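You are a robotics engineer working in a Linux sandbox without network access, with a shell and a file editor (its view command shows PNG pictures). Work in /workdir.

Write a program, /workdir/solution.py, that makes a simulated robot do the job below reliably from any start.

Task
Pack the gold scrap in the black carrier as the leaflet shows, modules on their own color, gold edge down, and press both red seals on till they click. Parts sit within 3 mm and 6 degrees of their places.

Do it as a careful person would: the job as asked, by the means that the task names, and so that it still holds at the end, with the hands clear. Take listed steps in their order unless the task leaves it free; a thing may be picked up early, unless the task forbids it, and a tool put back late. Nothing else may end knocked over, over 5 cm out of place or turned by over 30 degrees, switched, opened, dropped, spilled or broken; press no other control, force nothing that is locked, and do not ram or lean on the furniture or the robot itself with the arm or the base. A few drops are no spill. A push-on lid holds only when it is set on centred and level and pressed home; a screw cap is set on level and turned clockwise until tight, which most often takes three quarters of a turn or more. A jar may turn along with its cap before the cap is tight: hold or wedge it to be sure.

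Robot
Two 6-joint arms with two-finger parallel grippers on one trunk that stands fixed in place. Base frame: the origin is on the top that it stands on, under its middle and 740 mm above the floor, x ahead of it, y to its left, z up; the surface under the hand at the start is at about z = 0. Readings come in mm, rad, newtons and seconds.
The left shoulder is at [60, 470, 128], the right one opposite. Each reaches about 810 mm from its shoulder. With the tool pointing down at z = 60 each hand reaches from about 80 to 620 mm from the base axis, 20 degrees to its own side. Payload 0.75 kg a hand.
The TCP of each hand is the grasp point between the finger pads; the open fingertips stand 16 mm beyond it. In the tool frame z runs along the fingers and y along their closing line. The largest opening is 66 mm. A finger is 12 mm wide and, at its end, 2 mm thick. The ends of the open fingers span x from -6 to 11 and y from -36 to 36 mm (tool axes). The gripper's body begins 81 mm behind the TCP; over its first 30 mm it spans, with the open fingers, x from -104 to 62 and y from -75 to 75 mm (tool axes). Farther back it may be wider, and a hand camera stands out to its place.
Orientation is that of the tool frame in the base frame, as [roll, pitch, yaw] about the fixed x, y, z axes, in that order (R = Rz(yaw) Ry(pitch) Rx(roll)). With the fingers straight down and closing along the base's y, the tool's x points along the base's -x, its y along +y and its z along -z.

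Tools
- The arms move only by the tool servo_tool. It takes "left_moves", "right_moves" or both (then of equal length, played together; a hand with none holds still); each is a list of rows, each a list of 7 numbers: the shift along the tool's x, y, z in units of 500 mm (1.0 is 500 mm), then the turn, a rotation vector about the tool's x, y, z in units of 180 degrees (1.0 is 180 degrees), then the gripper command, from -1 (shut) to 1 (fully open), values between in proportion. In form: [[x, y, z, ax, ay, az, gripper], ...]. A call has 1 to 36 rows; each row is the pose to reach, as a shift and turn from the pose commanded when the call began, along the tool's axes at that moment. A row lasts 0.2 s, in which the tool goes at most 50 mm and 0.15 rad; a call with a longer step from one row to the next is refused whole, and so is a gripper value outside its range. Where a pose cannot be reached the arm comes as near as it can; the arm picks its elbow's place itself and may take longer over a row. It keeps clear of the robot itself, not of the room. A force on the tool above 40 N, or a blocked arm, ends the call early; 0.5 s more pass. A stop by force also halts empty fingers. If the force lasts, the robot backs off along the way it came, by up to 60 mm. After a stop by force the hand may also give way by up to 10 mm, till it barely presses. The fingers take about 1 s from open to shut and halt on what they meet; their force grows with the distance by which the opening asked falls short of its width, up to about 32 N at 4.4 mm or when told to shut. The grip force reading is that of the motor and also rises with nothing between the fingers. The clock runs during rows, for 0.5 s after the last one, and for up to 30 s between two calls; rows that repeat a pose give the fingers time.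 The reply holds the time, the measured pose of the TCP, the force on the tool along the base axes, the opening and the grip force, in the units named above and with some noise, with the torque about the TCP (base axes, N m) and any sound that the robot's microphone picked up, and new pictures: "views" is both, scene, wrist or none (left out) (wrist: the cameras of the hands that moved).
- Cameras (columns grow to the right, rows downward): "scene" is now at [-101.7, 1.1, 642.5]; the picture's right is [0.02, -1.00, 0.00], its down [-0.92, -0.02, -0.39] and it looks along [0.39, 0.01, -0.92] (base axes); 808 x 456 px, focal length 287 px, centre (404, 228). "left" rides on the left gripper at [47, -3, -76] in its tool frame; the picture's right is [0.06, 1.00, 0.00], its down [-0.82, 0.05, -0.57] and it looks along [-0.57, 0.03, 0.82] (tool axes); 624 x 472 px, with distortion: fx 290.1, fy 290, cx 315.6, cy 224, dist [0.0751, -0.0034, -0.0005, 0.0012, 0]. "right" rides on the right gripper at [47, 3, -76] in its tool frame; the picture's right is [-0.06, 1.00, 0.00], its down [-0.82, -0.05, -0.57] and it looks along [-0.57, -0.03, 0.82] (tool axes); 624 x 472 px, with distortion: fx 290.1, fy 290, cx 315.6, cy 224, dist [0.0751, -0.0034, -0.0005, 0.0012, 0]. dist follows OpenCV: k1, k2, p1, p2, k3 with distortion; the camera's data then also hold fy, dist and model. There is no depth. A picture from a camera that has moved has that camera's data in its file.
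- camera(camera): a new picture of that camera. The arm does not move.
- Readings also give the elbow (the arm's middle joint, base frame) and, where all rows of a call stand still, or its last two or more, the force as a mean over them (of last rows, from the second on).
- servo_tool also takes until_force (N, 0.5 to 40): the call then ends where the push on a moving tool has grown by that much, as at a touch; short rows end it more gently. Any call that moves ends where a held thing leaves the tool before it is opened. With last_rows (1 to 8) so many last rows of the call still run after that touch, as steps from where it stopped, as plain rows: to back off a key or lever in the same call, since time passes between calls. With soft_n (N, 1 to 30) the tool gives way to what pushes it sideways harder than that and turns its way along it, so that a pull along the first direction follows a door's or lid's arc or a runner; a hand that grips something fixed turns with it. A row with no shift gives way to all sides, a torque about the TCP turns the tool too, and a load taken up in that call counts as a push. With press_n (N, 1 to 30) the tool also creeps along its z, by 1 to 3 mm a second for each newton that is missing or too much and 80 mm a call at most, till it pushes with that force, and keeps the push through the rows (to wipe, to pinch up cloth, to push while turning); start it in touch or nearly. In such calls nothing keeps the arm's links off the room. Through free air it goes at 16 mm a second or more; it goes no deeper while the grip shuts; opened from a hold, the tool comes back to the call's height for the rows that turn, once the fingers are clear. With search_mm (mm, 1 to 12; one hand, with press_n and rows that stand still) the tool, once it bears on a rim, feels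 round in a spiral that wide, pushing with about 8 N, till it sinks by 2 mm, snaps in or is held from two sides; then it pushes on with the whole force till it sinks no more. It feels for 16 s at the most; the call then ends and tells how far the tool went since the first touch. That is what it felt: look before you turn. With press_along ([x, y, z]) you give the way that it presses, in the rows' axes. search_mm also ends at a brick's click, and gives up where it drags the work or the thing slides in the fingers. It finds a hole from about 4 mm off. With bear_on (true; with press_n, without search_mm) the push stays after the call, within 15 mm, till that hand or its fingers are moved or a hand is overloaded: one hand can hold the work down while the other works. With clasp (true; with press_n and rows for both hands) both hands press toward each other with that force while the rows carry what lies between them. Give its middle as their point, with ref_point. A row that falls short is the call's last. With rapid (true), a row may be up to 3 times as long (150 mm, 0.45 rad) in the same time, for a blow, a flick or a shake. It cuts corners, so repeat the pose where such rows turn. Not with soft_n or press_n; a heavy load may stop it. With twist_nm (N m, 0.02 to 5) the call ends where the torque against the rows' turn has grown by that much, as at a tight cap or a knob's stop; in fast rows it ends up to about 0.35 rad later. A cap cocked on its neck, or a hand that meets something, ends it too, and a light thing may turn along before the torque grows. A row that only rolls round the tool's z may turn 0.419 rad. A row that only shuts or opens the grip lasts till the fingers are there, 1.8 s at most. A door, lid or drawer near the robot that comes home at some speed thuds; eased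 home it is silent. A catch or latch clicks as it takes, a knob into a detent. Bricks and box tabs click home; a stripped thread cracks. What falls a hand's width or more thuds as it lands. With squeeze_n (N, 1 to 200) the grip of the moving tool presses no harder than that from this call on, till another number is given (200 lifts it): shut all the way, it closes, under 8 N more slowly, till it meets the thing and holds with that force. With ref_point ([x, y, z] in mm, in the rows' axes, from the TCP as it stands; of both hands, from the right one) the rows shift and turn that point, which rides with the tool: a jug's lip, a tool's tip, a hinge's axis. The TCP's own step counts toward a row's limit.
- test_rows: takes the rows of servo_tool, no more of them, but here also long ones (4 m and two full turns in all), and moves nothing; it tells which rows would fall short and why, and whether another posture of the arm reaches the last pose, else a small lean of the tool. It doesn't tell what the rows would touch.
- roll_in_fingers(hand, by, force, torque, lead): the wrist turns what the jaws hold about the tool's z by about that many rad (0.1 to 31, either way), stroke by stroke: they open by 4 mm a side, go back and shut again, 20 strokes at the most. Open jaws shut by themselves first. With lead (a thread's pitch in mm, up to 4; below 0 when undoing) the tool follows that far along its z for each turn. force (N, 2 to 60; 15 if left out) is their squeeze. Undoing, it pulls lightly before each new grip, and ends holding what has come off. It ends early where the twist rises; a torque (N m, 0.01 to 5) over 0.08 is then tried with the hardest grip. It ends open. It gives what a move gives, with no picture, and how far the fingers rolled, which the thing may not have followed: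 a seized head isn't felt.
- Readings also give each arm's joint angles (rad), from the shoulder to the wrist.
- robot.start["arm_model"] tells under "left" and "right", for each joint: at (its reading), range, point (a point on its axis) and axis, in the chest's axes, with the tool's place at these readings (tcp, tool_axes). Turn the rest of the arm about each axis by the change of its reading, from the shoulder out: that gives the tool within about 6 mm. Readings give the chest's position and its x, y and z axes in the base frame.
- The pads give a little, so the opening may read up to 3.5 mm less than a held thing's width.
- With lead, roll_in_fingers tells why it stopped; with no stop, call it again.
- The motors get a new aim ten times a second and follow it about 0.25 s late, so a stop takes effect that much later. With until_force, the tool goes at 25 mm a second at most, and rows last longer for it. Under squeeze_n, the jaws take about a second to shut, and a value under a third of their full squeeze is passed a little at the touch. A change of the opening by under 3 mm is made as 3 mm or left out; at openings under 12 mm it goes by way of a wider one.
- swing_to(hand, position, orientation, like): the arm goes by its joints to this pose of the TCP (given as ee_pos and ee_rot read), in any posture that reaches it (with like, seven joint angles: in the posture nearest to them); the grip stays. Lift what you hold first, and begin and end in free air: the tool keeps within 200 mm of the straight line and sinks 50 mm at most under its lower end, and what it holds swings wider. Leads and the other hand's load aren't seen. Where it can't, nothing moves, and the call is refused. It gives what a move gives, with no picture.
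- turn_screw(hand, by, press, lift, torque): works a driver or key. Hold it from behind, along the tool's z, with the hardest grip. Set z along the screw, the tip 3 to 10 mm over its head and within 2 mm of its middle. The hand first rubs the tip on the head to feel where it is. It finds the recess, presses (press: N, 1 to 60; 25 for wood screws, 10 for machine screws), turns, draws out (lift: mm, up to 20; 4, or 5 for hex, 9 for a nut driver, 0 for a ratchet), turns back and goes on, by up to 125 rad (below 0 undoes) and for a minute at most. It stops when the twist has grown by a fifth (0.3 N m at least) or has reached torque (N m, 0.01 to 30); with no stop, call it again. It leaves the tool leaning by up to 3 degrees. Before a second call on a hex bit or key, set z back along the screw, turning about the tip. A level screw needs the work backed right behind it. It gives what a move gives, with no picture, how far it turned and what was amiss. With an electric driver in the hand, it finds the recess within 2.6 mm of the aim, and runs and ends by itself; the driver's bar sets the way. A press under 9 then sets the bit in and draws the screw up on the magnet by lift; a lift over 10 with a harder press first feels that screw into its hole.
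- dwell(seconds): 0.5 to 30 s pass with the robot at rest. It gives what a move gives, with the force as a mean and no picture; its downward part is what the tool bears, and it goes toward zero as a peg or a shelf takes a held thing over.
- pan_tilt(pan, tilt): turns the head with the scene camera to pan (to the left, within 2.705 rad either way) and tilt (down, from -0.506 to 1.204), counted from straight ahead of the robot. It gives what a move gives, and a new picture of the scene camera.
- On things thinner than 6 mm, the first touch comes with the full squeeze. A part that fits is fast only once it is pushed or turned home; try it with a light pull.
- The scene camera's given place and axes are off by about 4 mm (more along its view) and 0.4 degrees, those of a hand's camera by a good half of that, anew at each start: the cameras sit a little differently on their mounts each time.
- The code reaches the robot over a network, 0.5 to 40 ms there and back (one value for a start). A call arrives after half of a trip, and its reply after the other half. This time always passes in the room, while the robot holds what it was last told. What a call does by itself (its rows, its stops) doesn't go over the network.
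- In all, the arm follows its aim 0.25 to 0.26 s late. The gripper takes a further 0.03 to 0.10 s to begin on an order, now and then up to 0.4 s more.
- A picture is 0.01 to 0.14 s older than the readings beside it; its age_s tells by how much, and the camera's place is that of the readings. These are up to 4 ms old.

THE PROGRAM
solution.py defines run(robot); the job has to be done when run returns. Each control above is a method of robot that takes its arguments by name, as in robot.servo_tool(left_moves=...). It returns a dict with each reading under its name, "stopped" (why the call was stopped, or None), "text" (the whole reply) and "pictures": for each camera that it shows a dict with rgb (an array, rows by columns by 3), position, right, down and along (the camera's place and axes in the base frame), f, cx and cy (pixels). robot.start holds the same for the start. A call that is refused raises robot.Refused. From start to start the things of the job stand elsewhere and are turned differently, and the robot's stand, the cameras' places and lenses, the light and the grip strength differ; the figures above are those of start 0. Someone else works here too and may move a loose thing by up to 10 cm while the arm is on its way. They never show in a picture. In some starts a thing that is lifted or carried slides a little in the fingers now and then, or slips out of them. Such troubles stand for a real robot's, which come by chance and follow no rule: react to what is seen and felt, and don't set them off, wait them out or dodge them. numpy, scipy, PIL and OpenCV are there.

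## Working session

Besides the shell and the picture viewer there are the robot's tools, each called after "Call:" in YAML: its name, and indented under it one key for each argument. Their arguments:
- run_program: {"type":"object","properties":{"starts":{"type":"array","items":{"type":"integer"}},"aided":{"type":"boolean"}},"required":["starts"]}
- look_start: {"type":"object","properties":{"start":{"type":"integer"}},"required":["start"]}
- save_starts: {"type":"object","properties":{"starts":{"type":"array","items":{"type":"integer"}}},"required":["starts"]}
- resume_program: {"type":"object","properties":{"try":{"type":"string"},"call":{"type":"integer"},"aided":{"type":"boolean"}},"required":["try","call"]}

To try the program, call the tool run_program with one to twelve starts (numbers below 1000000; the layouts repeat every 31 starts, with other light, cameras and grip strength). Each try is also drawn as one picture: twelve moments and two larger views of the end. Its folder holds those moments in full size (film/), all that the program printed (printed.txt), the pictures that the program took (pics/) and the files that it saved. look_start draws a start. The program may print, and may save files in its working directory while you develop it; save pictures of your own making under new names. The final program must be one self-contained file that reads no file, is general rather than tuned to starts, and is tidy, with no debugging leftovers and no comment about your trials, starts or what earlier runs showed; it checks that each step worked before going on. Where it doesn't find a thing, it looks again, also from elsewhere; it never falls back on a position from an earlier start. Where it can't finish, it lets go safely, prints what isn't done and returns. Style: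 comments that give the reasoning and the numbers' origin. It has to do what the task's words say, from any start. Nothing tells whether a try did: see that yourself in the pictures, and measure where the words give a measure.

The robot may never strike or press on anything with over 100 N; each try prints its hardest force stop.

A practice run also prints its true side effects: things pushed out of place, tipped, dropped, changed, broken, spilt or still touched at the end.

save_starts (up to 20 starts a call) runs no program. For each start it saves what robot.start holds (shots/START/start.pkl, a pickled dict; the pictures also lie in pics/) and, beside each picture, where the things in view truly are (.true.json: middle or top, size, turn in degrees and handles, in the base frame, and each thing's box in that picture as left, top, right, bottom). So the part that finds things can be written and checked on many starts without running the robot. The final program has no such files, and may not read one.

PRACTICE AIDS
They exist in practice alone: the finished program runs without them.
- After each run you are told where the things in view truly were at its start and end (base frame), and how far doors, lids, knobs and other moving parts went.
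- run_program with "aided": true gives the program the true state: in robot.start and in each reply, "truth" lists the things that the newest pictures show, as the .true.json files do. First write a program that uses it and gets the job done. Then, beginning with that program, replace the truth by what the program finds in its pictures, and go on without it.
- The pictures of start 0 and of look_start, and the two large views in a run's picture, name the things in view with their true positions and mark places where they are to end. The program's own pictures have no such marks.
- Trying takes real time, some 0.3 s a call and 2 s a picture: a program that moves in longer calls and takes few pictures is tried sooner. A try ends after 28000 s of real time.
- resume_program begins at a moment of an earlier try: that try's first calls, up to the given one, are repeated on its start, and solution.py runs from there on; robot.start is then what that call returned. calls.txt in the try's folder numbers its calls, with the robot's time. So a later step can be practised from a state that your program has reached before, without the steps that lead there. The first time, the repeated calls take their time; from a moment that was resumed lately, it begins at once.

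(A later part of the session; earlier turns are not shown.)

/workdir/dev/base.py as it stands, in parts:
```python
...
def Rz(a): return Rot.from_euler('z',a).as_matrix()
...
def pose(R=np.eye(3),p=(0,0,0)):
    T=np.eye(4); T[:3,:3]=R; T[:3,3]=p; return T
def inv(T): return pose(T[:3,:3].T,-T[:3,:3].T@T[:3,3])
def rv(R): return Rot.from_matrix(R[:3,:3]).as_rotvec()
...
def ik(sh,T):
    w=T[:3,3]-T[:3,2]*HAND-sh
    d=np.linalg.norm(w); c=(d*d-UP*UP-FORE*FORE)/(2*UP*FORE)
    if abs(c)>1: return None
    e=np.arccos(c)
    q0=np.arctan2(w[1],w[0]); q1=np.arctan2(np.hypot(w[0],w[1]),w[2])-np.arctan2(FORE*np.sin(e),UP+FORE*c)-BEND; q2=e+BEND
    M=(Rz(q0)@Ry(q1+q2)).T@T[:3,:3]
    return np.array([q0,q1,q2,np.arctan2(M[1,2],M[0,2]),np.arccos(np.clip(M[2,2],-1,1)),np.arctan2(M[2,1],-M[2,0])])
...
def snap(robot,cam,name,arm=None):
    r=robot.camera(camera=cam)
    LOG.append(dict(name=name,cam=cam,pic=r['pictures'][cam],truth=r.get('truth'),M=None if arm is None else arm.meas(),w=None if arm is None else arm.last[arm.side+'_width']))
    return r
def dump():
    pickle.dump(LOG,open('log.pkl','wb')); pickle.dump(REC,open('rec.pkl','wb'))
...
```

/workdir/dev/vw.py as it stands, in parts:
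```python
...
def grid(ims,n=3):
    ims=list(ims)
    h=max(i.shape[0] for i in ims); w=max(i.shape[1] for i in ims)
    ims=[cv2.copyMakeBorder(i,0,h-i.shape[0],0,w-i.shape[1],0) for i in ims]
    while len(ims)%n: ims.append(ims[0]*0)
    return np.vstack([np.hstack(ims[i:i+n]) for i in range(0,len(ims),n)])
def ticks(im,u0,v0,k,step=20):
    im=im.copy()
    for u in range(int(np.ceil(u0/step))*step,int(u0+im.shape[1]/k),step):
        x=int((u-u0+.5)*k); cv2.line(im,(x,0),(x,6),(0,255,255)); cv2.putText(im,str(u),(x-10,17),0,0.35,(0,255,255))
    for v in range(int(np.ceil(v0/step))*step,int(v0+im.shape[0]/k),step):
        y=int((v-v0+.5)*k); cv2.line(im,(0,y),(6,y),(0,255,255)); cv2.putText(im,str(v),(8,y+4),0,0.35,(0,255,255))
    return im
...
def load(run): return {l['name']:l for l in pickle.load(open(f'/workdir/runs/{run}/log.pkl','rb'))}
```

View /workdir/v/a.png

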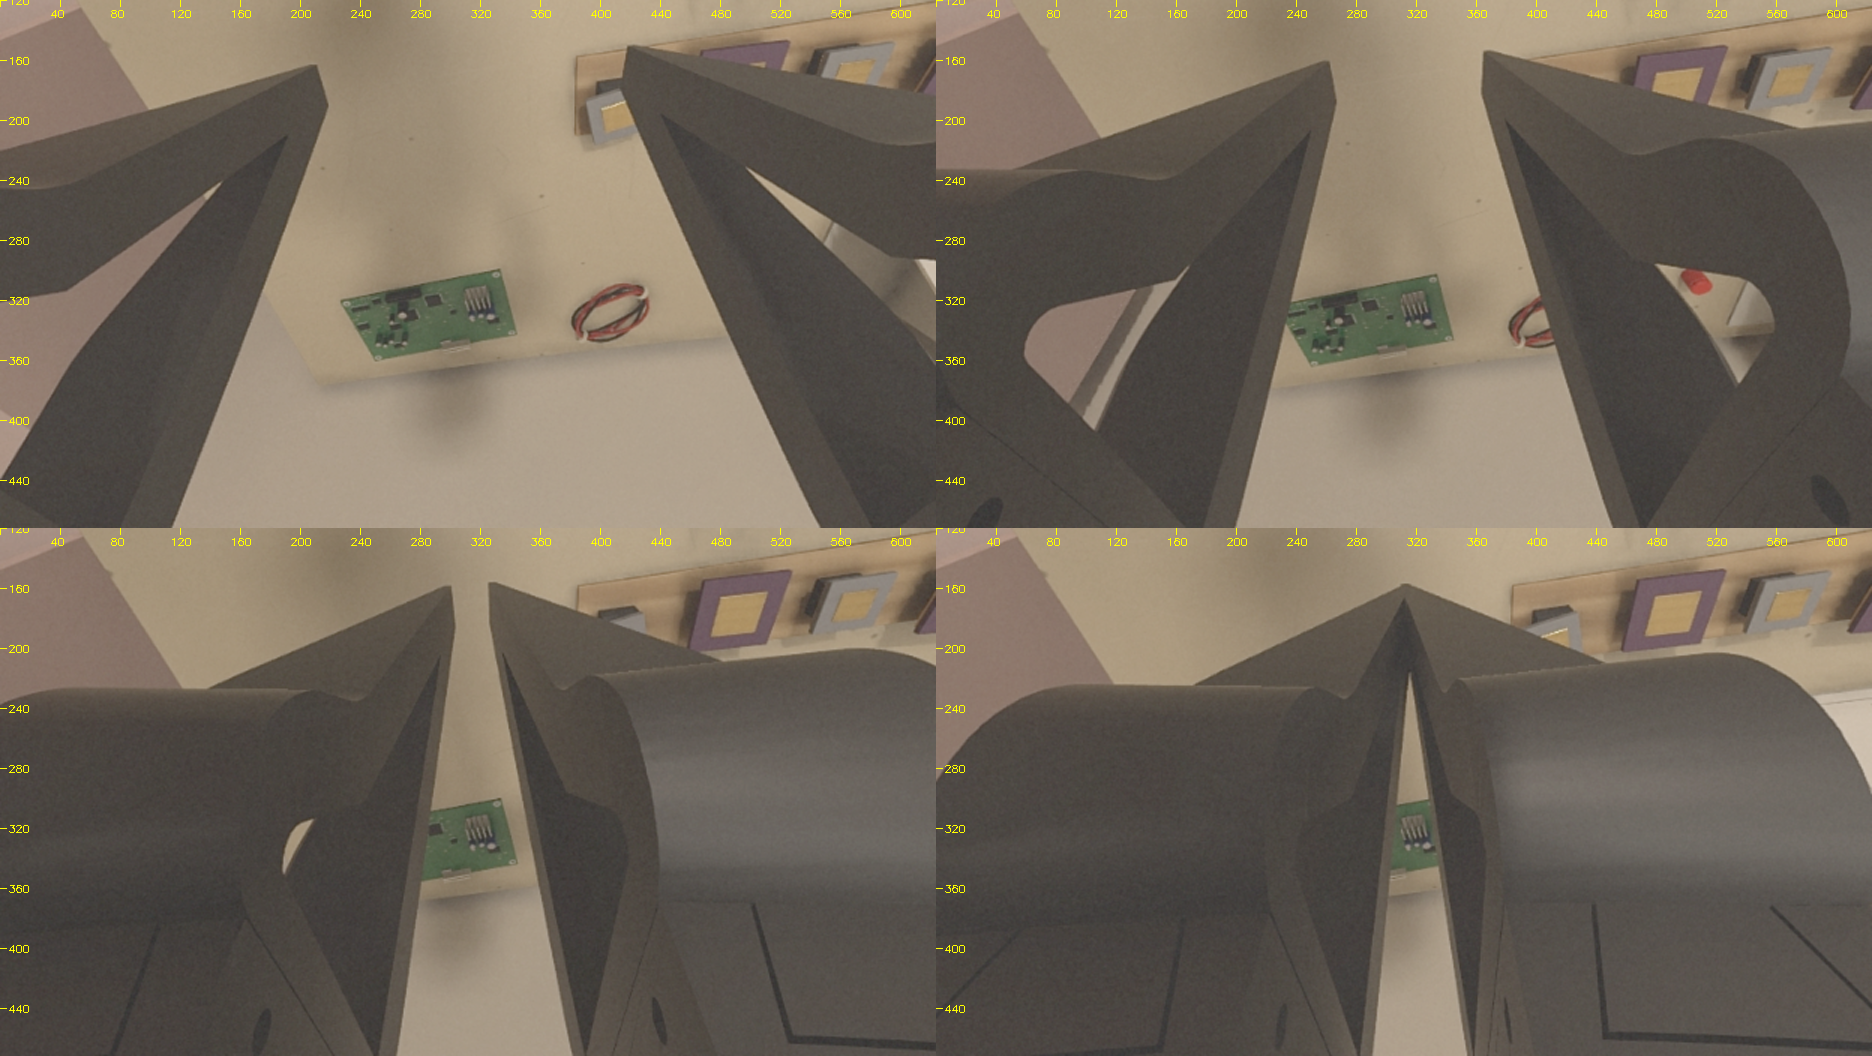

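```bash
cd /workdir; cat > dev/fit0.py <<'EOF'
import numpy as np, cv2
from base import *
def app(T,P): return np.asarray(P,float)@T[:3,:3].T+T[:3,3]
def tw(x): return pose(Rot.from_rotvec(x[3:6]).as_matrix(),x[:3])
def campose(p):
    R=np.c_[p['right'],p['down'],p['along']]; u,_,v=np.linalg.svd(R); return pose(u@v,p['position'])
def proj(p,P):
    z=np.maximum(P[...,2],1); x=P[...,0]/z; y=P[...,1]/z
    k1,k2,p1,p2,_=p.get('dist',np.zeros(5)); r=np.minimum(x*x+y*y,6); s=1+k1*r+k2*r*r
    return np.stack([p['f']*(x*s+2*p1*x*y+p2*(r+2*x*x))+p['cx'],p.get('fy',p['f'])*(y*s+p1*(r+2*y*y)+2*p2*x*y)+p['cy']],-1)
def ray(p,uv):
    K=np.array([[p['f'],0,p['cx']],[0,p.get('fy',p['f']),p['cy']],[0,0,1]])
    xy=cv2.undistortPointsIter(np.array(uv,float).reshape(-1,1,2),K,np.array(p.get('dist',np.zeros(5))),None,None,(3,20,1e-6))[:,0]
    return np.c_[xy,np.ones(len(xy))]
def samp(im,uv):
    sh=uv.shape[:-1]; m=uv.reshape(-1,uv.shape[-2],2).astype(np.float32)
    return cv2.remap(im,m,None,cv2.INTER_LINEAR,borderMode=cv2.BORDER_REPLICATE).reshape(*sh,-1)
def measure(p,uv,n,W,rng,half=2):
    """offset along n to the strongest fall of the feature; strength"""
    if 'f32' not in p: p['f32']=p['rgb'].astype(np.float32)
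    s=np.arange(-rng-3,rng+3.01,0.5); t=np.c_[-n[:,1],n[:,0]]
    pr=0
    for a in range(-half,half+1):
        pr=pr+samp(p['f32'],uv[:,None]+s[None,:,None]*n[:,None]+a*t[:,None])
    pr/=2*half+1
    f=(pr*W[:,None]).sum(-1)
    from scipy.ndimage import gaussian_filter1d
    d=-gaussian_filter1d(f,1.8,axis=1,order=1)*2
    k=d[:,6:-6].argmax(1)+6; i=np.arange(len(k))
    a,b,c=d[i,k-1],d[i,k],d[i,k+1]
    ok=(b>=a)&(b>=c)
    return s[k]+0.5*np.clip(0.5*(a-c)/np.minimum(a-2*b+c,-1e-6),-1,1),b*ok
DARK=-np.ones(3)/3; LIGHT=-DARK; GREEN=np.array([-.5,1,-.5]); BLUE=np.array([-.8,-.2,1]); PURPLE=np.array([.7,-1,.3]); RED=np.array([1,-.7,-.3])
EOF
cat > dev/fing.py <<'EOF'
import sys; sys.path.insert(0,'/workdir/dev')
from fit0 import *; from vw import *
from scipy.optimize import least_squares
D=load('004_start8')
def mount(side):
    return pose(Rot.from_euler('xyz',[-35.05,0,86.55 if side=='left' else 93.38],degrees=True).as_matrix(),[47,-3 if side=='left' else 3,-75.3 if side=='left' else -76])
# average given mounts
S=[pickle.load(open(f'/workdir/shots/{s}/start.pkl','rb')) for s in range(31)]
G={}
for side in ('left','right'):
    Ms=[inv(pose(Rot.from_euler('xyz',d[side+'_ee_rot']).as_matrix(),d[side+'_ee_pos']))@campose(d[side] if side in d else d['pictures'][side]) for d in S]
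    G[side]=Ms
    e=np.array([np.r_[M[:3,3],Rot.from_matrix(M[:3,:3]).as_euler('xyz',degrees=True)] for M in Ms]); print(side,e.mean(0),e.std(0))
obs=[] # cam id, pic, width
for s in range(31):
    for side in ('left','right'):
        d=S[s]; obs.append(((s,side),d[side] if side in d else d['pictures'][side],66.0))
for n,l in D.items():
    if n[:2] in('gl','gr') and l['w']>5: obs.append(((8,l['cam']),l['pic'],l['w']))
M=G['right'][8]; p=D['gr1']['pic']
def back(uv,z): return app(M,ray(p,[uv])*z)[0]
A=back((211,163),96); B=back((218,189),100); O=back((0,220),50); I=back((114,471),52)
pts=np.array([O,A,A,B,B,I]); pts[:,1]=-pts[:,1]-33; print(pts)
ids=sorted(set(o[0] for o in obs)); 
def samples(pts,w,sg):
    P=[];T=[]
    for k,(n,a,b) in enumerate([(25,.15,.97),(6,.2,.8),(30,.03,.9)]):
        s=np.linspace(a,b,n)[:,None]; P.append(pts[2*k]*(1-s)+pts[2*k+1]*s); T.append(np.tile(pts[2*k+1]-pts[2*k],(n,1)))
    P=np.vstack(P); T=np.vstack(T); P[:,1]+=w/2; P[:,1]*=sg; T[:,1]*=sg
    return P,T/np.linalg.norm(T,axis=1)[:,None]
x=np.r_[pts.ravel(),np.zeros(6*len(ids))]; x0=x.copy()
def Tof(x,cid):
    k=ids.index(cid); d=x[18+6*k:24+6*k]; M=G[cid[1]][cid[0]]
    return inv(pose(M[:3,:3]@Rot.from_rotvec(d[3:]).as_matrix(),M[:3,3]+d[:3]))
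from scipy.sparse import lil_matrix
for rng in (14,8,4,2):
    meas=[]
    for cid,p,w in obs:
        for sg in (-1,1):
            P,T=samples(x[:18].reshape(6,3),w,sg); Tc=Tof(x,cid)
            uv=proj(p,app(Tc,P)); t=proj(p,app(Tc,P+.1*T))-uv; t/=np.linalg.norm(t,axis=1)[:,None]
            n=np.c_[t[:,1],-t[:,0]]*-sg
            off,st=measure(p,uv,n,np.tile(DARK,(len(n),1)),rng)
            ok=(st>6)&(uv[:,0]>5)&(uv[:,0]<618)&(uv[:,1]<466)
            if w<60: ok[:25]&=uv[:25,1]<200
            meas.append((cid,p,w,sg,ok,uv+off[:,None]*n,n))
    def res(x):
        r=[]
        for cid,p,w,sg,ok,q,n in meas:
            P,T=samples(x[:18].reshape(6,3),w,sg)
            r.append(((proj(p,app(Tof(x,cid),P))-q)*n).sum(1)[ok])
        return np.r_[np.concatenate(r),(x-x0)[:18]*0.03,((x[18:].reshape(-1,6))/[2,2,2,.004,.004,.004]).ravel()*0.5]
    nr=len(res(x)); sp=lil_matrix((nr,len(x))); i=0
    for m in meas:
        k=ids.index(m[0]); c=m[4].sum(); sp[i:i+c,:18]=1; sp[i:i+c,18+6*k:24+6*k]=1; i+=c
    for j in range(len(x)): sp[i+j,j]=1
    from scipy.optimize._numdiff import approx_derivative
    for it in range(4):
        J=approx_derivative(res,x,method='2-point',sparsity=sp).tocsr(); r=res(x); wt=1/(1+(r/(rng/6))**2); wt[i:]=1
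        JW=J.multiply(wt[:,None]).tocsr(); x=x-np.linalg.solve((J.T@JW).toarray(),JW.T@r)
    r=res(x)[:i]; print(rng,len(r),np.median(abs(r)),(abs(r)>1).mean())
print(x[:18].reshape(6,3))
d=x[18:].reshape(-1,6).copy(); d[:,3:]=np.degrees(d[:,3:])
for side in ('left','right'):
    k=[i for i,c in enumerate(ids) if c[1]==side]; print(side,d[k].mean(0),d[k].std(0))
    tp=np.array([inv(Tof(x,ids[i]))[:3,3] for i in k]); print(tp.mean(0),tp.std(0))
pickle.dump({c:inv(Tof(x,c)) for c in ids},open('/workdir/dev/mounts.pkl','wb'))
EOF
time python3 dev/fing.py
```

```text
left [ 46.94  -2.84 -75.26 -35.1    0.    86.56] [0.62 0.51 0.19 0.06 0.05 0.07]
right [ 46.96   2.66 -75.93 -35.11  -0.    93.43] [0.69 0.82 0.16 0.06 0.06 0.07]
[[ 21.4   15.85 -34.79]
 [  9.66  -0.08  13.93]
 [  9.66  -0.08  13.93]
 [  0.79  -0.38  12.6 ]
 [  0.79  -0.38  12.6 ]
 [-15.     0.99 -57.33]]
14 8083 0.09334186631933994 0.04750711369541012
8 8365 0.08440432601024739 0.041960549910340705
4 7002 0.06946695399701674 0.02099400171379606
2 6360 0.059139584326032946 0.014150943396226415
[[ 18.85  25.96 -38.51]
 [ 14.5   20.5  -22.05]
 [ 15.61  -0.6   12.22]
 [ 15.43  -0.71  10.39]
 [  3.37  -2.03  36.09]
 [-26.62   6.9  -52.61]]
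left [ 0.3  -0.2  -0.71  0.01  0.14 -0.04] [1.7  1.41 2.15 0.09 0.11 0.15]
[ 47.24  -3.04 -75.97] [1.59 1.3  2.08]
right [-0.31  0.15  0.71 -0.01  0.01  0.  ] [2.41 1.44 2.36 0.12 0.13 0.15]
[ 46.65   2.82 -75.22] [2.29 1.21 2.37]
real	0m7.201s
user	0m6.747s
sys	0m0.550s
```

```bash
cd /workdir; sed -i 's/(x-x0)\[:18\]\*0.03/(x-x0)[:18]*np.array([.03,.03,100]*2+[100,.03,.03]*2+[.03,.03,100]*2)/; s/for rng in (14,8,4,2)/for rng in (14,8,4,2,2)/' dev/fing.py; cat >> dev/fing.py <<'EOF'
ims=[]
for cid,p,w,sg,ok,q,n in meas[::2]:
    if cid[0]==8 and w<66.5 and len(ims)<4 and w in(33,8):
        im=bgr(p); k=4
        im=cv2.resize(im,None,fx=k,fy=k,interpolation=cv2.INTER_CUBIC)
        for sg in (-1,1):
            P,T=samples(x[:18].reshape(6,3),w,sg)
            for u in proj(p,app(Tof(x,cid),P)): cv2.circle(im,tuple(int(round((a+.5)*k-.5)) for a in u),1,(0,255,255),-1)
        ims.append(im[140*k:260*k,200*k:430*k])
cv2.imwrite('/workdir/v/a.png',grid(ims,2))
EOF
python3 dev/fing.py
```

```text
left [ 46.94  -2.84 -75.26 -35.1    0.    86.56] [0.62 0.51 0.19 0.06 0.05 0.07]
right [ 46.96   2.66 -75.93 -35.11  -0.    93.43] [0.69 0.82 0.16 0.06 0.06 0.07]
[[ 21.4   15.85 -34.79]
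 [  9.66  -0.08  13.93]
 [  9.66  -0.08  13.93]
 [  0.79  -0.38  12.6 ]
 [  0.79  -0.38  12.6 ]
 [-15.     0.99 -57.33]]
14 8083 0.096052578995387 0.04688853148583447
8 8370 0.06656303348901038 0.022102747909199524
4 8333 0.06058472643075534 0.009120364814592583
2 8322 0.05863604151293604 0.0033645758231194423
2 8320 0.05869159461024454 0.003245192307692308
[[ 18.29  24.11 -34.79]
 [  8.48   3.09  13.93]
 [  9.66   0.01  16.03]
 [  0.79  -0.1   15.93]
 [ -2.87   0.24  12.6 ]
 [-28.52   7.43 -57.33]]
left [ 0.3  -0.32 -0.7   0.01  0.24 -0.04] [1.76 1.43 2.23 0.11 0.13 0.15]
[ 47.23  -3.16 -75.96] [1.65 1.31 2.16]
right [-0.29  0.32  0.69 -0.03 -0.12 -0.02] [2.4  1.49 2.38 0.14 0.14 0.16]
[ 46.67   2.98 -75.24] [2.28 1.26 2.4 ]
```

View /workdir/v/a.png

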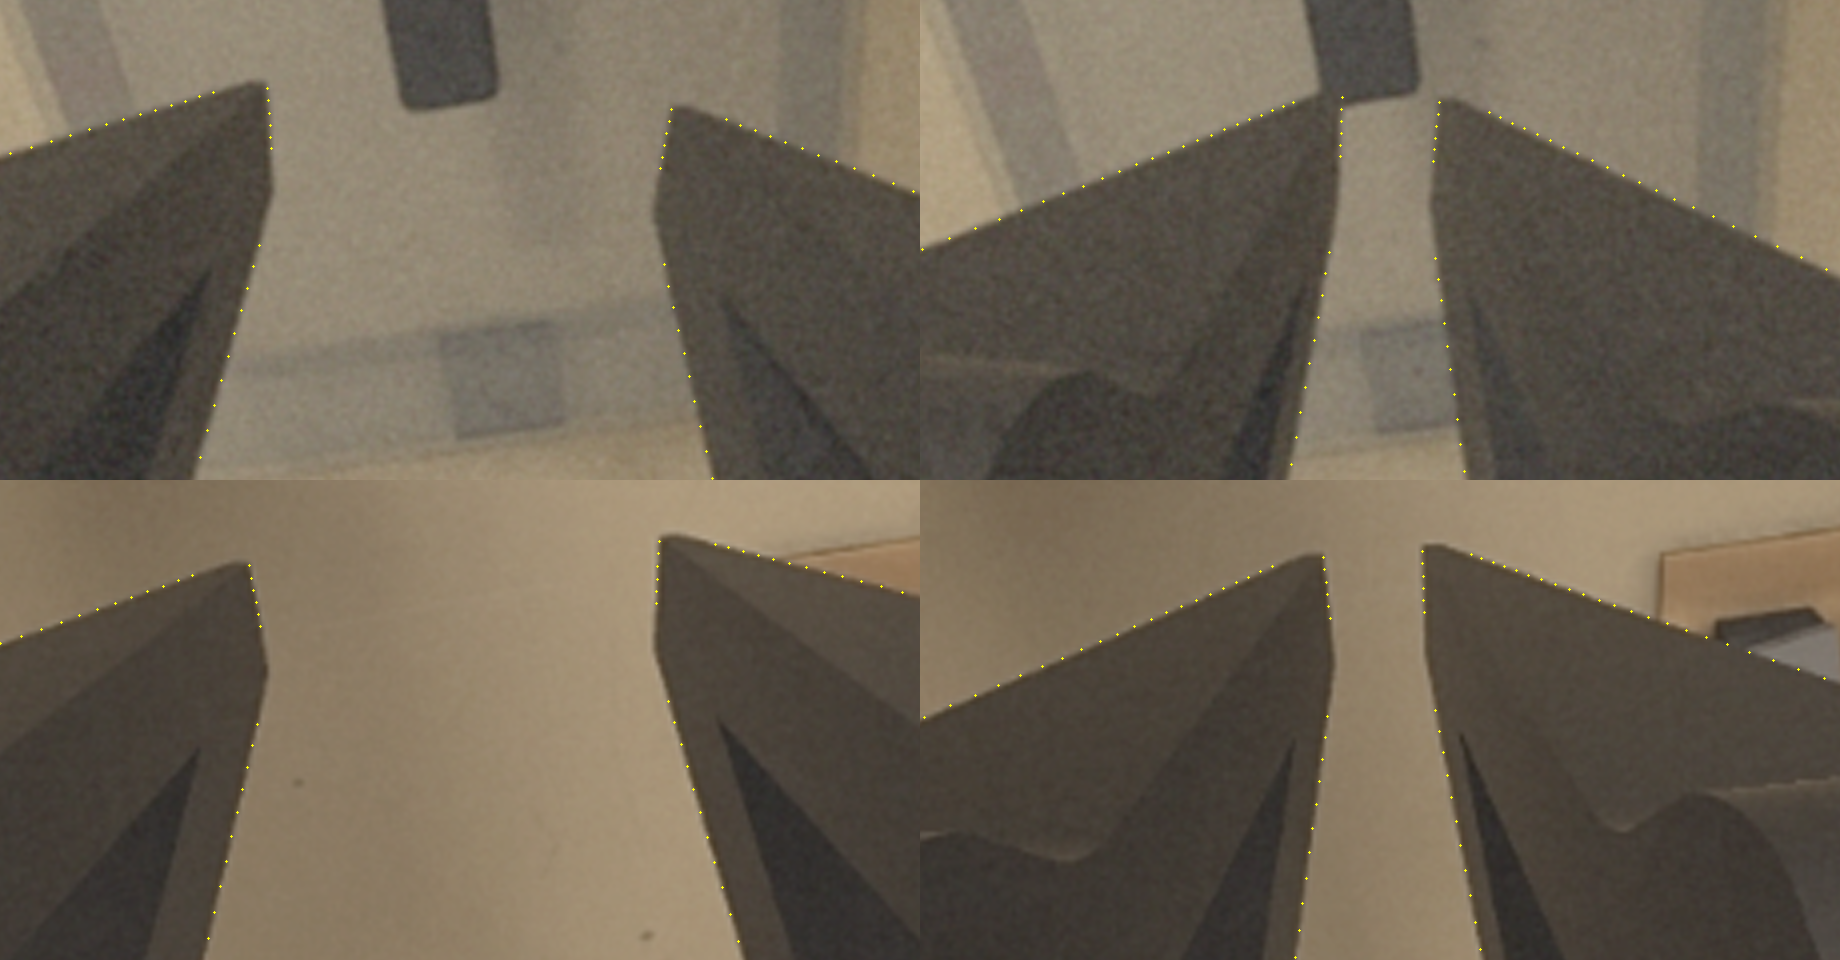

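```bash
cd /workdir; cat >> dev/fit0.py <<'EOF'
FING=np.array([[18.29,24.11,-34.79],[7.95,2.0,16.0],[7.95,-0.05,16.0],[-1.7,-0.1,16.0],[-28.52,7.43,-57.33]])
def free_mask(p,mount,w,grow=4):
    m=np.zeros(p['rgb'].shape[:2],np.uint8); Tc=inv(mount)
    for sg in (-1,1):
        P=np.vstack([np.linspace(FING[i],FING[i+1],12) for i in range(4)]); P[:,1]=(P[:,1]+w/2)*sg
        uv=proj(p,app(Tc,P))
        k=proj(p,app(Tc,np.array([[27,sg*(w/2+14),-44.],[27,sg*(w/2+45),-44.]])))
        poly=np.vstack([[[312+sg*700,uv[0,1]]],uv,[[uv[-1,0],700],[312+sg*700,700]]])
        cv2.fillPoly(m,[np.round(poly).astype(np.int32)],1)
        cv2.fillPoly(m,[np.round(np.array([k[0],k[1],[312+sg*700,k[1,1]],[312+sg*700,700],[k[0,0],700]])).astype(np.int32)],1)
    return cv2.dilate(m,np.ones((2*grow+1,)*2,np.uint8))==0
class Edges:
    def __init__(s): s.P=[];s.T=[];s.O=[];s.W=[];s.G=[]; s.n=0
    def line(s,a,b,out,w,step=3,trim=1.5,n=None):
        a=np.array(a,float); b=np.array(b,float); L=np.linalg.norm(b-a); n=n or max(2,int(round(L/step)))
        t=(b-a)/L; s.P.append(a+np.linspace(trim,L-trim,n)[:,None]*t); s.T.append(np.tile(t,(n,1))); s.O.append(np.tile(out,(n,1))); s.W.append(np.tile(w,(n,1))); s.G.append(np.full(n,s.n)); s.n+=1
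    def rect(s,cx,cy,z,hx,hy,w,nx=None,ny=None,**k):
        for sg in (-1,1):
            s.line([cx+sg*hx,cy-hy,z],[cx+sg*hx,cy+hy,z],[sg,0,0],w,n=ny,**k)
            s.line([cx-hx,cy+sg*hy,z],[cx+hx,cy+sg*hy,z],[0,sg,0],w,n=nx,**k)
    def outline(s,c,h,eye,w,ns=None,**k):
        c=np.array(c,float); h=np.array(h,float); e=eye-c; I=np.eye(3)
        for ax in range(3):
            i,j=(ax+1)%3,(ax+2)%3
            for si in (-1,1):
                for sj in (-1,1):
                    if (si*e[i]>h[i])!=(sj*e[j]>h[j]) and h[ax]>2.5:
                        m=c+si*h[i]*I[i]+sj*h[j]*I[j]
                        s.line(m-h[ax]*I[ax],m+h[ax]*I[ax],si*I[i]+sj*I[j],w,n=None if ns is None else ns[ax],**k)
    def arr(s): return [np.concatenate(a).astype(float) for a in (s.P,s.T,s.O,s.W,s.G)]
def look(p,Tco,E,rng,free=None,minst=2.0):
    P,T,O,W,G=E; Pc=app(Tco,P); uv=proj(p,Pc); t=proj(p,app(Tco,P+.1*T))-uv; t/=np.linalg.norm(t,axis=1)[:,None]+1e-9
    n=np.c_[t[:,1],-t[:,0]]; n*=np.sign(((proj(p,app(Tco,P+.1*O))-uv)*n).sum(1))[:,None]
    H,Wd=p['rgb'].shape[:2]
    off,st=measure(p,uv,n,W,rng); q=uv+off[:,None]*n
    vis=(Pc[:,2]>20)&(uv[:,0]>4)&(uv[:,0]<Wd-5)&(uv[:,1]>4)&(uv[:,1]<H-5)
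    if free is not None:
        for a in (uv,q):
            i=np.clip(np.round(a).astype(int),0,[Wd-1,H-1]); vis&=free[i[:,1],i[:,0]]
    return vis&(st>minst),q,n,st,vis
def fitpose(p,Tco,model,rngs,free,sig=(8,8,8,.06,.06,.06)):
    x=np.zeros(6)
    for rng in rngs:
        T=tw(x)@Tco; E=model(inv(T)[:3,3]); ok,q,n,st,vis=look(p,T,E,rng,free)
        f=lambda x:((proj(p,app(tw(x)@Tco,E[0][ok]))-q[ok])*n[ok]).sum(1)
        for it in range(3):
            r=f(x); J=np.stack([(f(x+1e-5*e)-r)/1e-5 for e in np.eye(6)],1); w=1/(1+(r/(rng/(2+2*it)))**2)**2/(rng*.7)**2
            Pi=np.diag(1/np.array(sig)**2); x=x-np.linalg.solve(J.T@(J*w[:,None])+Pi,J.T@(w*r)+Pi@x)
    r=f(x)
    return tw(x)@Tco,(abs(r)<1).sum(),vis.sum(),np.median(abs(r))
def rectify(p,Tco,z,x0,x1,y0,y1,k):
    X,Y=np.meshgrid(np.arange(x0,x1,1/k),np.arange(y0,y1,1/k)); uv=proj(p,app(Tco,np.stack([X,Y,0*X+z],-1)))
    return cv2.remap(p['rgb'],uv.astype(np.float32),None,cv2.INTER_CUBIC)
def draw(im,p,Tco,P,k=1,col=(0,255,255)):
    for u in proj(p,app(Tco,P)):
        if abs(u).max()<3000: cv2.circle(im,tuple(int(round((a+.5)*k-.5)) for a in u),0 if k<2 else 1,col,-1)
    return im
EOF
cat > dev/car1.py <<'EOF'
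import sys; sys.path.insert(0,'/workdir/dev')
from fit0 import *; from vw import *
D=load('004_start8'); MT=pickle.load(open('/workdir/dev/mounts.pkl','rb'))
C=pose(Rz(np.radians(-102)),[197,30,0])
def model(eye):
    E=Edges(); E.outline([0,0,4],[168,84,4],eye,DARK,step=5); return E.arr()
ims=[];ov=[]
for n in ('cl0','cl1','cr1','cr0'):
    l=D[n]; p=l['pic']; m=MT[8,l['cam']]; fr=free_mask(p,m,l['w'])
    T,a,b,r=fitpose(p,inv(l['M']@m)@C,model,(30,20,12,8,4,2),fr); print(n,a,b,r)
    im=rectify(p,T,8,-180,180,-100,100,2.5); ims.append(ticks(gam(im[:,:,::-1]),-180,-100,2.5))
    o=draw(bgr(p),p,T,model(inv(T)[:3,3])[0]); o[~fr]//=2; ov.append(o)
cv2.imwrite('/workdir/v/a.png',grid(ims,2))
l=D['gr-0.75']; o=bgr(l['pic']); o[~free_mask(l['pic'],MT[8,'right'],8)]//=2
l=D['gr0']; o2=bgr(l['pic']); o2[~free_mask(l['pic'],MT[8,'right'],33)]//=2
cv2.imwrite('/workdir/v/b.png',cv2.resize(grid(ov+[o,o2],3),None,fx=.7,fy=.7))
EOF
python3 dev/car1.py
```

```text
cl0 116 142 0.09151887032730317
cl1 141 142 0.07439844045400756
cr1 120 121 0.06014664150919613
cr0 185 185 0.08126906172775941
```

View /workdir/v/a.png

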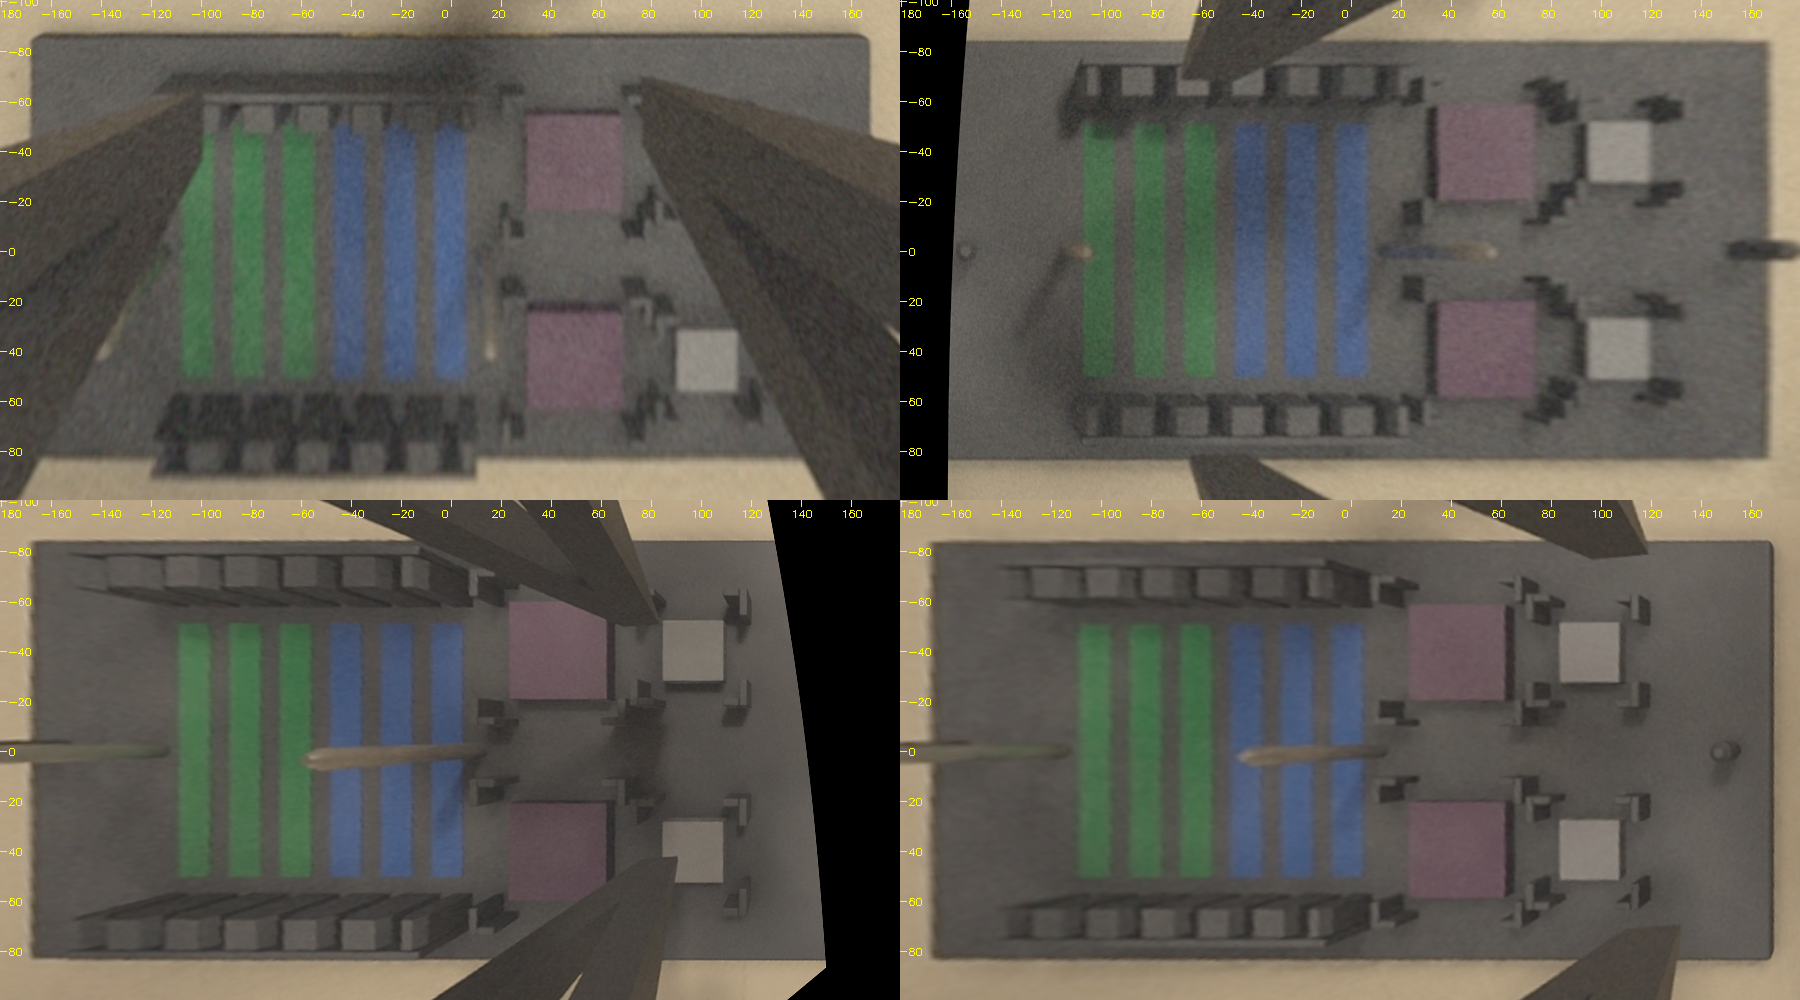

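View /workdir/v/b.png

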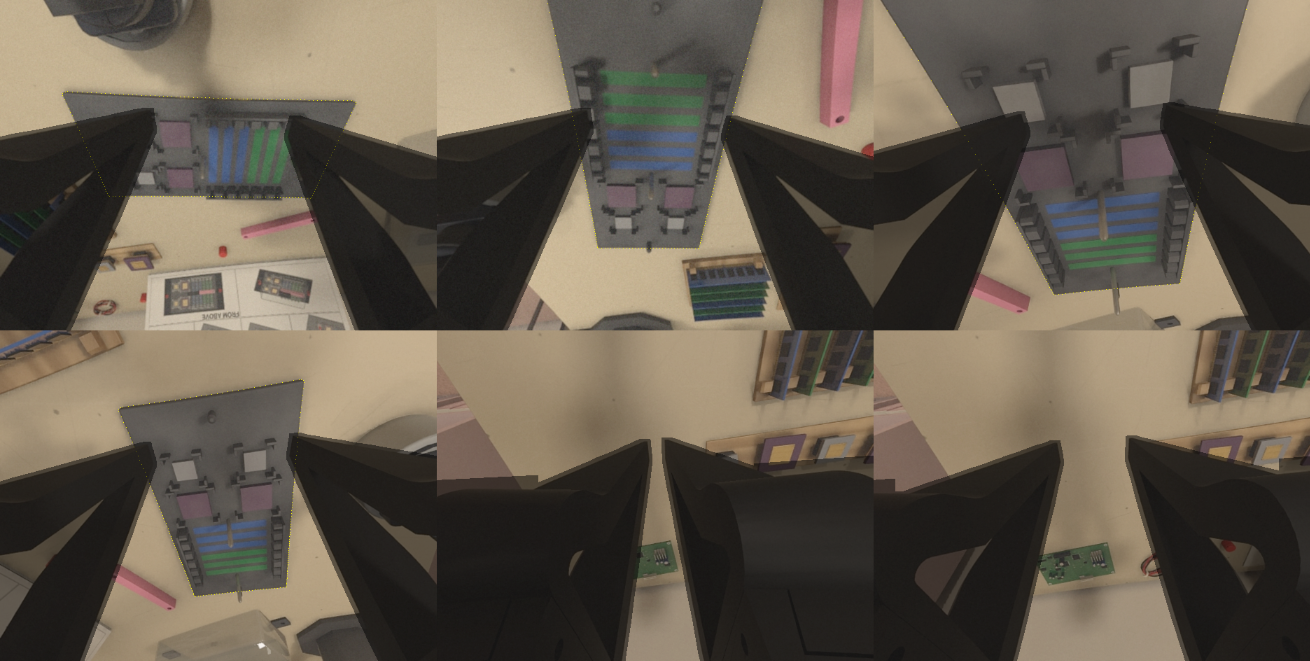

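```bash
cd /workdir; cat >> dev/fit0.py <<'EOF'
def bundle(views,model,g,names,rngs=(3,2,2),gsig=3.,verbose=True):
    """views: list of [pic,Tco,free]; model(eye,g)->E with a sample count that does not depend on g"""
    g=dict(g); g0=dict(g)
    for rng in rngs:
        M=[]
        for v in views:
            eye=inv(v[1])[:3,3]; E=model(eye,g); ok,q,n,st,vis=look(v[0],v[1],E,rng,v[2])
            dP=[]
            for k in names:
                h=dict(g); h[k]+=1e-3; dP.append((model(eye,h)[0]-E[0])[ok]/1e-3)
            M.append([E[0][ok],q[ok],n[ok],np.array(dP)])
        K=len(names)
        for it in range(4):
            H=np.zeros((K+6*len(views),)*2); b=np.zeros(len(H)); allr=[]
            for i,(v,(P,q,n,dP)) in enumerate(zip(views,M)):
                f=lambda T,P:((proj(v[0],app(T,P))-q)*n).sum(1)
                r=f(v[1],P); J=np.stack([(f(v[1],P+1e-4*d)-r)/1e-4 for d in dP]+[(f(tw(1e-5*e)@v[1],P)-r)/1e-5 for e in np.eye(6)],1)
                w=1/(1+(r/(rng/(2+it)))**2)**2/.5**2; ix=np.r_[:K,K+6*i:K+6*i+6]
                H[np.ix_(ix,ix)]+=J.T@(J*w[:,None]); b[ix]+=J.T@(w*r); allr.append(r)
            H+=np.diag(np.r_[np.full(K,1/gsig**2),np.tile([.01]*3+[100]*3,len(views))]); b[:K]+=np.array([g[k]-g0[k] for k in names])/gsig**2
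            d=-np.linalg.solve(H,b)
            for k,x in zip(names,d): g[k]+=x
            for i,v in enumerate(views):
                v[1]=tw(d[K+6*i:K+6*i+6])@v[1]; M[i][0]=M[i][0]+np.tensordot(d[:K],M[i][3],1)
    if verbose:
        sd=np.sqrt(np.diag(np.linalg.inv(H)))
        print(' '.join(f'{k}={g[k]:.2f}({s:.2f})' for k,s in zip(names,sd))); print('median r',[round(float(np.median(abs(r))),2) for r in allr])
    return g
EOF
cat > dev/car2.py <<'EOF'
import sys; sys.path.insert(0,'/workdir/dev')
from fit0 import *; from vw import *
D=load('004_start8'); MT=pickle.load(open('/workdir/dev/mounts.pkl','rb'))
C=pose(Rz(np.radians(-102)),[197,30,0])
g=dict(hx=168,hy=84,top=8,bot=0,zs=8,x0=-102,pitch=20,sw=6.25,sl=50.5,px=48,py=38,pz=13,ph=19,sx=102,sy=38,sz=13,sh=12)
def outl(eye):
    E=Edges(); E.outline([0,0,4],[168,84,4],eye,DARK,step=5); return E.arr()
def model(eye,g=g):
    E=Edges(); E.outline([0,0,(g['top']+g['bot'])/2],[g['hx'],g['hy'],(g['top']-g['bot'])/2],eye,DARK,ns=(60,30,2),trim=4)
    for i in range(6): E.rect(g['x0']+i*g['pitch'],0,g['zs'],g['sw'],g['sl'],GREEN if i<3 else BLUE,nx=3,ny=25,trim=2.5)
    for s in (-1,1):
        E.rect(g['px'],s*g['py'],g['pz'],g['ph'],g['ph'],PURPLE,nx=10,ny=10,trim=3)
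        E.rect(g['sx'],s*g['sy'],g['sz'],g['sh'],g['sh'],LIGHT,nx=7,ny=7,trim=3)
    return E.arr()
if __name__=='__main__':
    views=[];N=[]
    for n,l in D.items():
        if n[:2] not in ('cl','cr'): continue
        p=l['pic']; m=MT[8,l['cam']]; fr=free_mask(p,m,l['w'])
        T,a,b,r=fitpose(p,inv(l['M']@m)@C,outl,(30,20,12,8),fr)
        T,a,b,r=fitpose(p,T,model,(8,5,3,2),fr); print(n,a,b,round(r,2),end='; ')
        if a>0.6*b: views.append([p,T,fr]); N.append(n)
    print()
    g=bundle(views,model,g,[k for k in g if k not in ('hx','zs')])
    g['pitch']=20
    g=bundle(views,model,g,[k for k in g if k not in ('pitch','zs')])
    pickle.dump((g,dict(zip(N,[v[1] for v in views]))),open('/workdir/dev/car.pkl','wb'))
    for n,v in zip(N,views):
        l=D[n]; Tt=C@inv(v[1])@inv(MT[8,l['cam']]); M=l['M']; sh=np.array([60,470. if l['cam']=='left' else -470.,128])
        print(n,(Tt-M)[:3,3].round(1),np.degrees(rv(Tt@inv(M))).round(2),((ik(sh,Tt)-ik(sh,M))*1000).round(0),ik(sh,M).round(2))
EOF
python3 dev/car2.py
```

```text
cl0 451 547 0.23; cl1 554 600 0.32; cl2 348 432 0.33; cl3 281 369 0.36; cl4 129 462 0.65; cl5 281 382 0.39; cl6 347 435 0.21; cl7 512 575 0.34; cl8 542 629 0.33; cl9 368 496 0.29; cl10 166 233 0.34; cl11 299 405 0.55; cl12 283 322 0.34; cl13 317 403 0.34; cl14 367 439 0.34; cr0 551 637 0.18; cr1 452 561 0.17; cr2 480 625 0.3; cr3 349 622 0.45; cr4 66 266 0.12; cr5 67 163 0.14; cr6 179 280 0.3; cr7 136 275 0.63; cr8 171 273 0.29; cr9 229 359 0.28; 
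hy=83.85(0.03) top=6.78(0.04) bot=-0.26(0.11) x0=-99.91(0.05) pitch=20.03(0.01) sw=6.06(0.01) sl=50.13(0.03) px=48.32(0.04) py=38.07(0.03) pz=13.44(0.03) ph=18.54(0.02) sx=99.37(0.04) sy=38.11(0.03) sz=13.46(0.04) sh=11.48(0.02)
median r [0.13, 0.12, 0.12, 0.12, 0.14, 0.22, 0.11, 0.29, 0.24, 0.12, 0.15, 0.11, 0.15, 0.15, 0.08, 0.08, 0.18, 0.1, 0.09, 0.07]
hx=167.71(0.06) hy=83.70(0.04) top=6.78(0.04) bot=-0.28(0.11) x0=-99.74(0.04) sw=6.05(0.01) sl=50.04(0.02) px=48.24(0.04) py=38.01(0.03) pz=13.43(0.03) ph=18.51(0.02) sx=99.21(0.05) sy=38.04(0.03) sz=13.45(0.04) sh=11.46(0.02)
median r [0.13, 0.12, 0.13, 0.13, 0.14, 0.22, 0.11, 0.29, 0.23, 0.12, 0.15, 0.11, 0.15, 0.15, 0.08, 0.08, 0.18, 0.1, 0.09, 0.07]
cl0 [-0.5 -1.7 -3.4] [-0.38 -2.56 -0.77] [-23.   2.   9.  45. -19. -16.] [-1.54  0.19  1.52 -0.    1.45 -1.32]
cl1 [ 2.3 -2.  -2.1] [ 0.7  -1.95 -1.11] [-16.   9.  -4.  37.  -8.  -7.] [-1.14  0.1   1.74  0.    1.32  0.64]
cl2 [ 1.  -1.6 -2.5] [ 0.12 -2.08 -1.44] [-17.   5.   3.  40. -14. -10.] [-1.31  0.19  1.84 -0.    1.11 -1.1 ]
cl3 [-8.7 -0.9 -1.1] [ 0.12 -2.09 -1.61] [-39.  -8.  20.  45. -15. -35.] [-1.29  0.21  1.83  0.17  1.03 -1.15]
cl5 [10.4 -3.1 -3.3] [ 1.06 -2.08 -1.26] [ -1.  27. -35.  45.   8.   2.] [-1.12  0.34  1.64 -0.14  1.28  2.27]
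cl6 [ 0.7 -3.3 -5.4] [ 0.83 -1.21 -1.47] [-16.  17.  -6.  27. -15.  -1.] [-0.82  0.13  1.97 -0.26  0.92  1.11]
cl7 [ 1.  -0.9 -2.2] [ 0.7  -1.72 -1.39] [-15.   6.  -1.  38.  -8.  -8.] [-1.08  0.11  1.97 -0.13  0.94  0.76]
cl8 [-0.5  0.8 -4.1] [ 1.82 -0.73 -1.56] [-21.   9.  -5.  40. -11. -15.] [-0.42 -0.21  2.45 -0.66  0.91  1.77]
cl9 [ 0.4 -4.1 -2.5] [ 0.19 -1.98 -1.28] [-40.  18.   5.  70. -33. -61.] [-1.11 -0.61  2.71  0.04  0.61 -0.08]
cl10 [ 2.3 -1.  -1.5] [ 0.24 -2.02 -1.52] [-16.   3.   3.  40. -14. -11.] [-1.2  -0.01  2.12  0.    1.04 -0.98]
cl11 [ 0.3 -1.7 -2.7] [ 0.47 -1.93 -1.33] [-16.   7.  -2.  38.  -9.  -7.] [-1.23  0.35  1.63 -0.05  1.1   0.56]
cl12 [ 1.  -1.6 -1.6] [ 0.59 -2.1  -1.35] [-18.   3.   2.  42. -12. -13.] [-1.09  0.24  1.78 -0.    1.13 -0.12]
cl13 [ 1.6 -2.6 -1.2] [ 0.78 -1.97 -1.26] [-16.   9.  -7.  38.  -4.  -9.] [-1.11  0.43  1.51  0.11  1.35  0.65]
cl14 [ 1.2 -0.8 -3.7] [ 0.39 -2.17 -1.22] [-16.   5.   1.  40. -13.  -9.] [-1.24  0.35  1.63 -0.16  1.26 -0.98]
cr0 [-6.   2.  -0.2] [ 1.63  1.67 -3.58] [ -3. -12.  16.  39. -24.  47.] [ 1.27  0.05  1.83 -0.    1.28 -0.08]
cr1 [-4.1  1.7  0.3] [ 1.47  1.59 -3.8 ] [ -5.  -9.  14.  38. -22.  44.] [ 1.29  0.34  1.69  0.    1.12 -0.07]
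cr2 [-3.6  0.8  1.1] [ 1.73  1.88 -4.07] [ -2. -13.  16.  35. -24.  49.] [ 1.26 -0.01  2.21  0.04  0.7  -0.13]
cr6 [-6.7  1.  -2.7] [ 1.27  1.71 -3.1 ] [  0.   1.   0.  33. -13.  51.] [ 1.71  0.33  1.54 -0.31  1.41  1.99]
cr8 [-3.5  2.2  0.7] [ 1.34  1.56 -3.91] [ -6.  -9.  15.  37. -24.  45.] [ 1.24  0.38  1.61  0.1   1.16 -1.73]
cr9 [-4.4  2.6  0.7] [ 1.37  1.35 -3.92] [ -5. -12.  19.  39. -29.  45.] [1.29 0.39 1.58 0.13 1.28 0.73]
```

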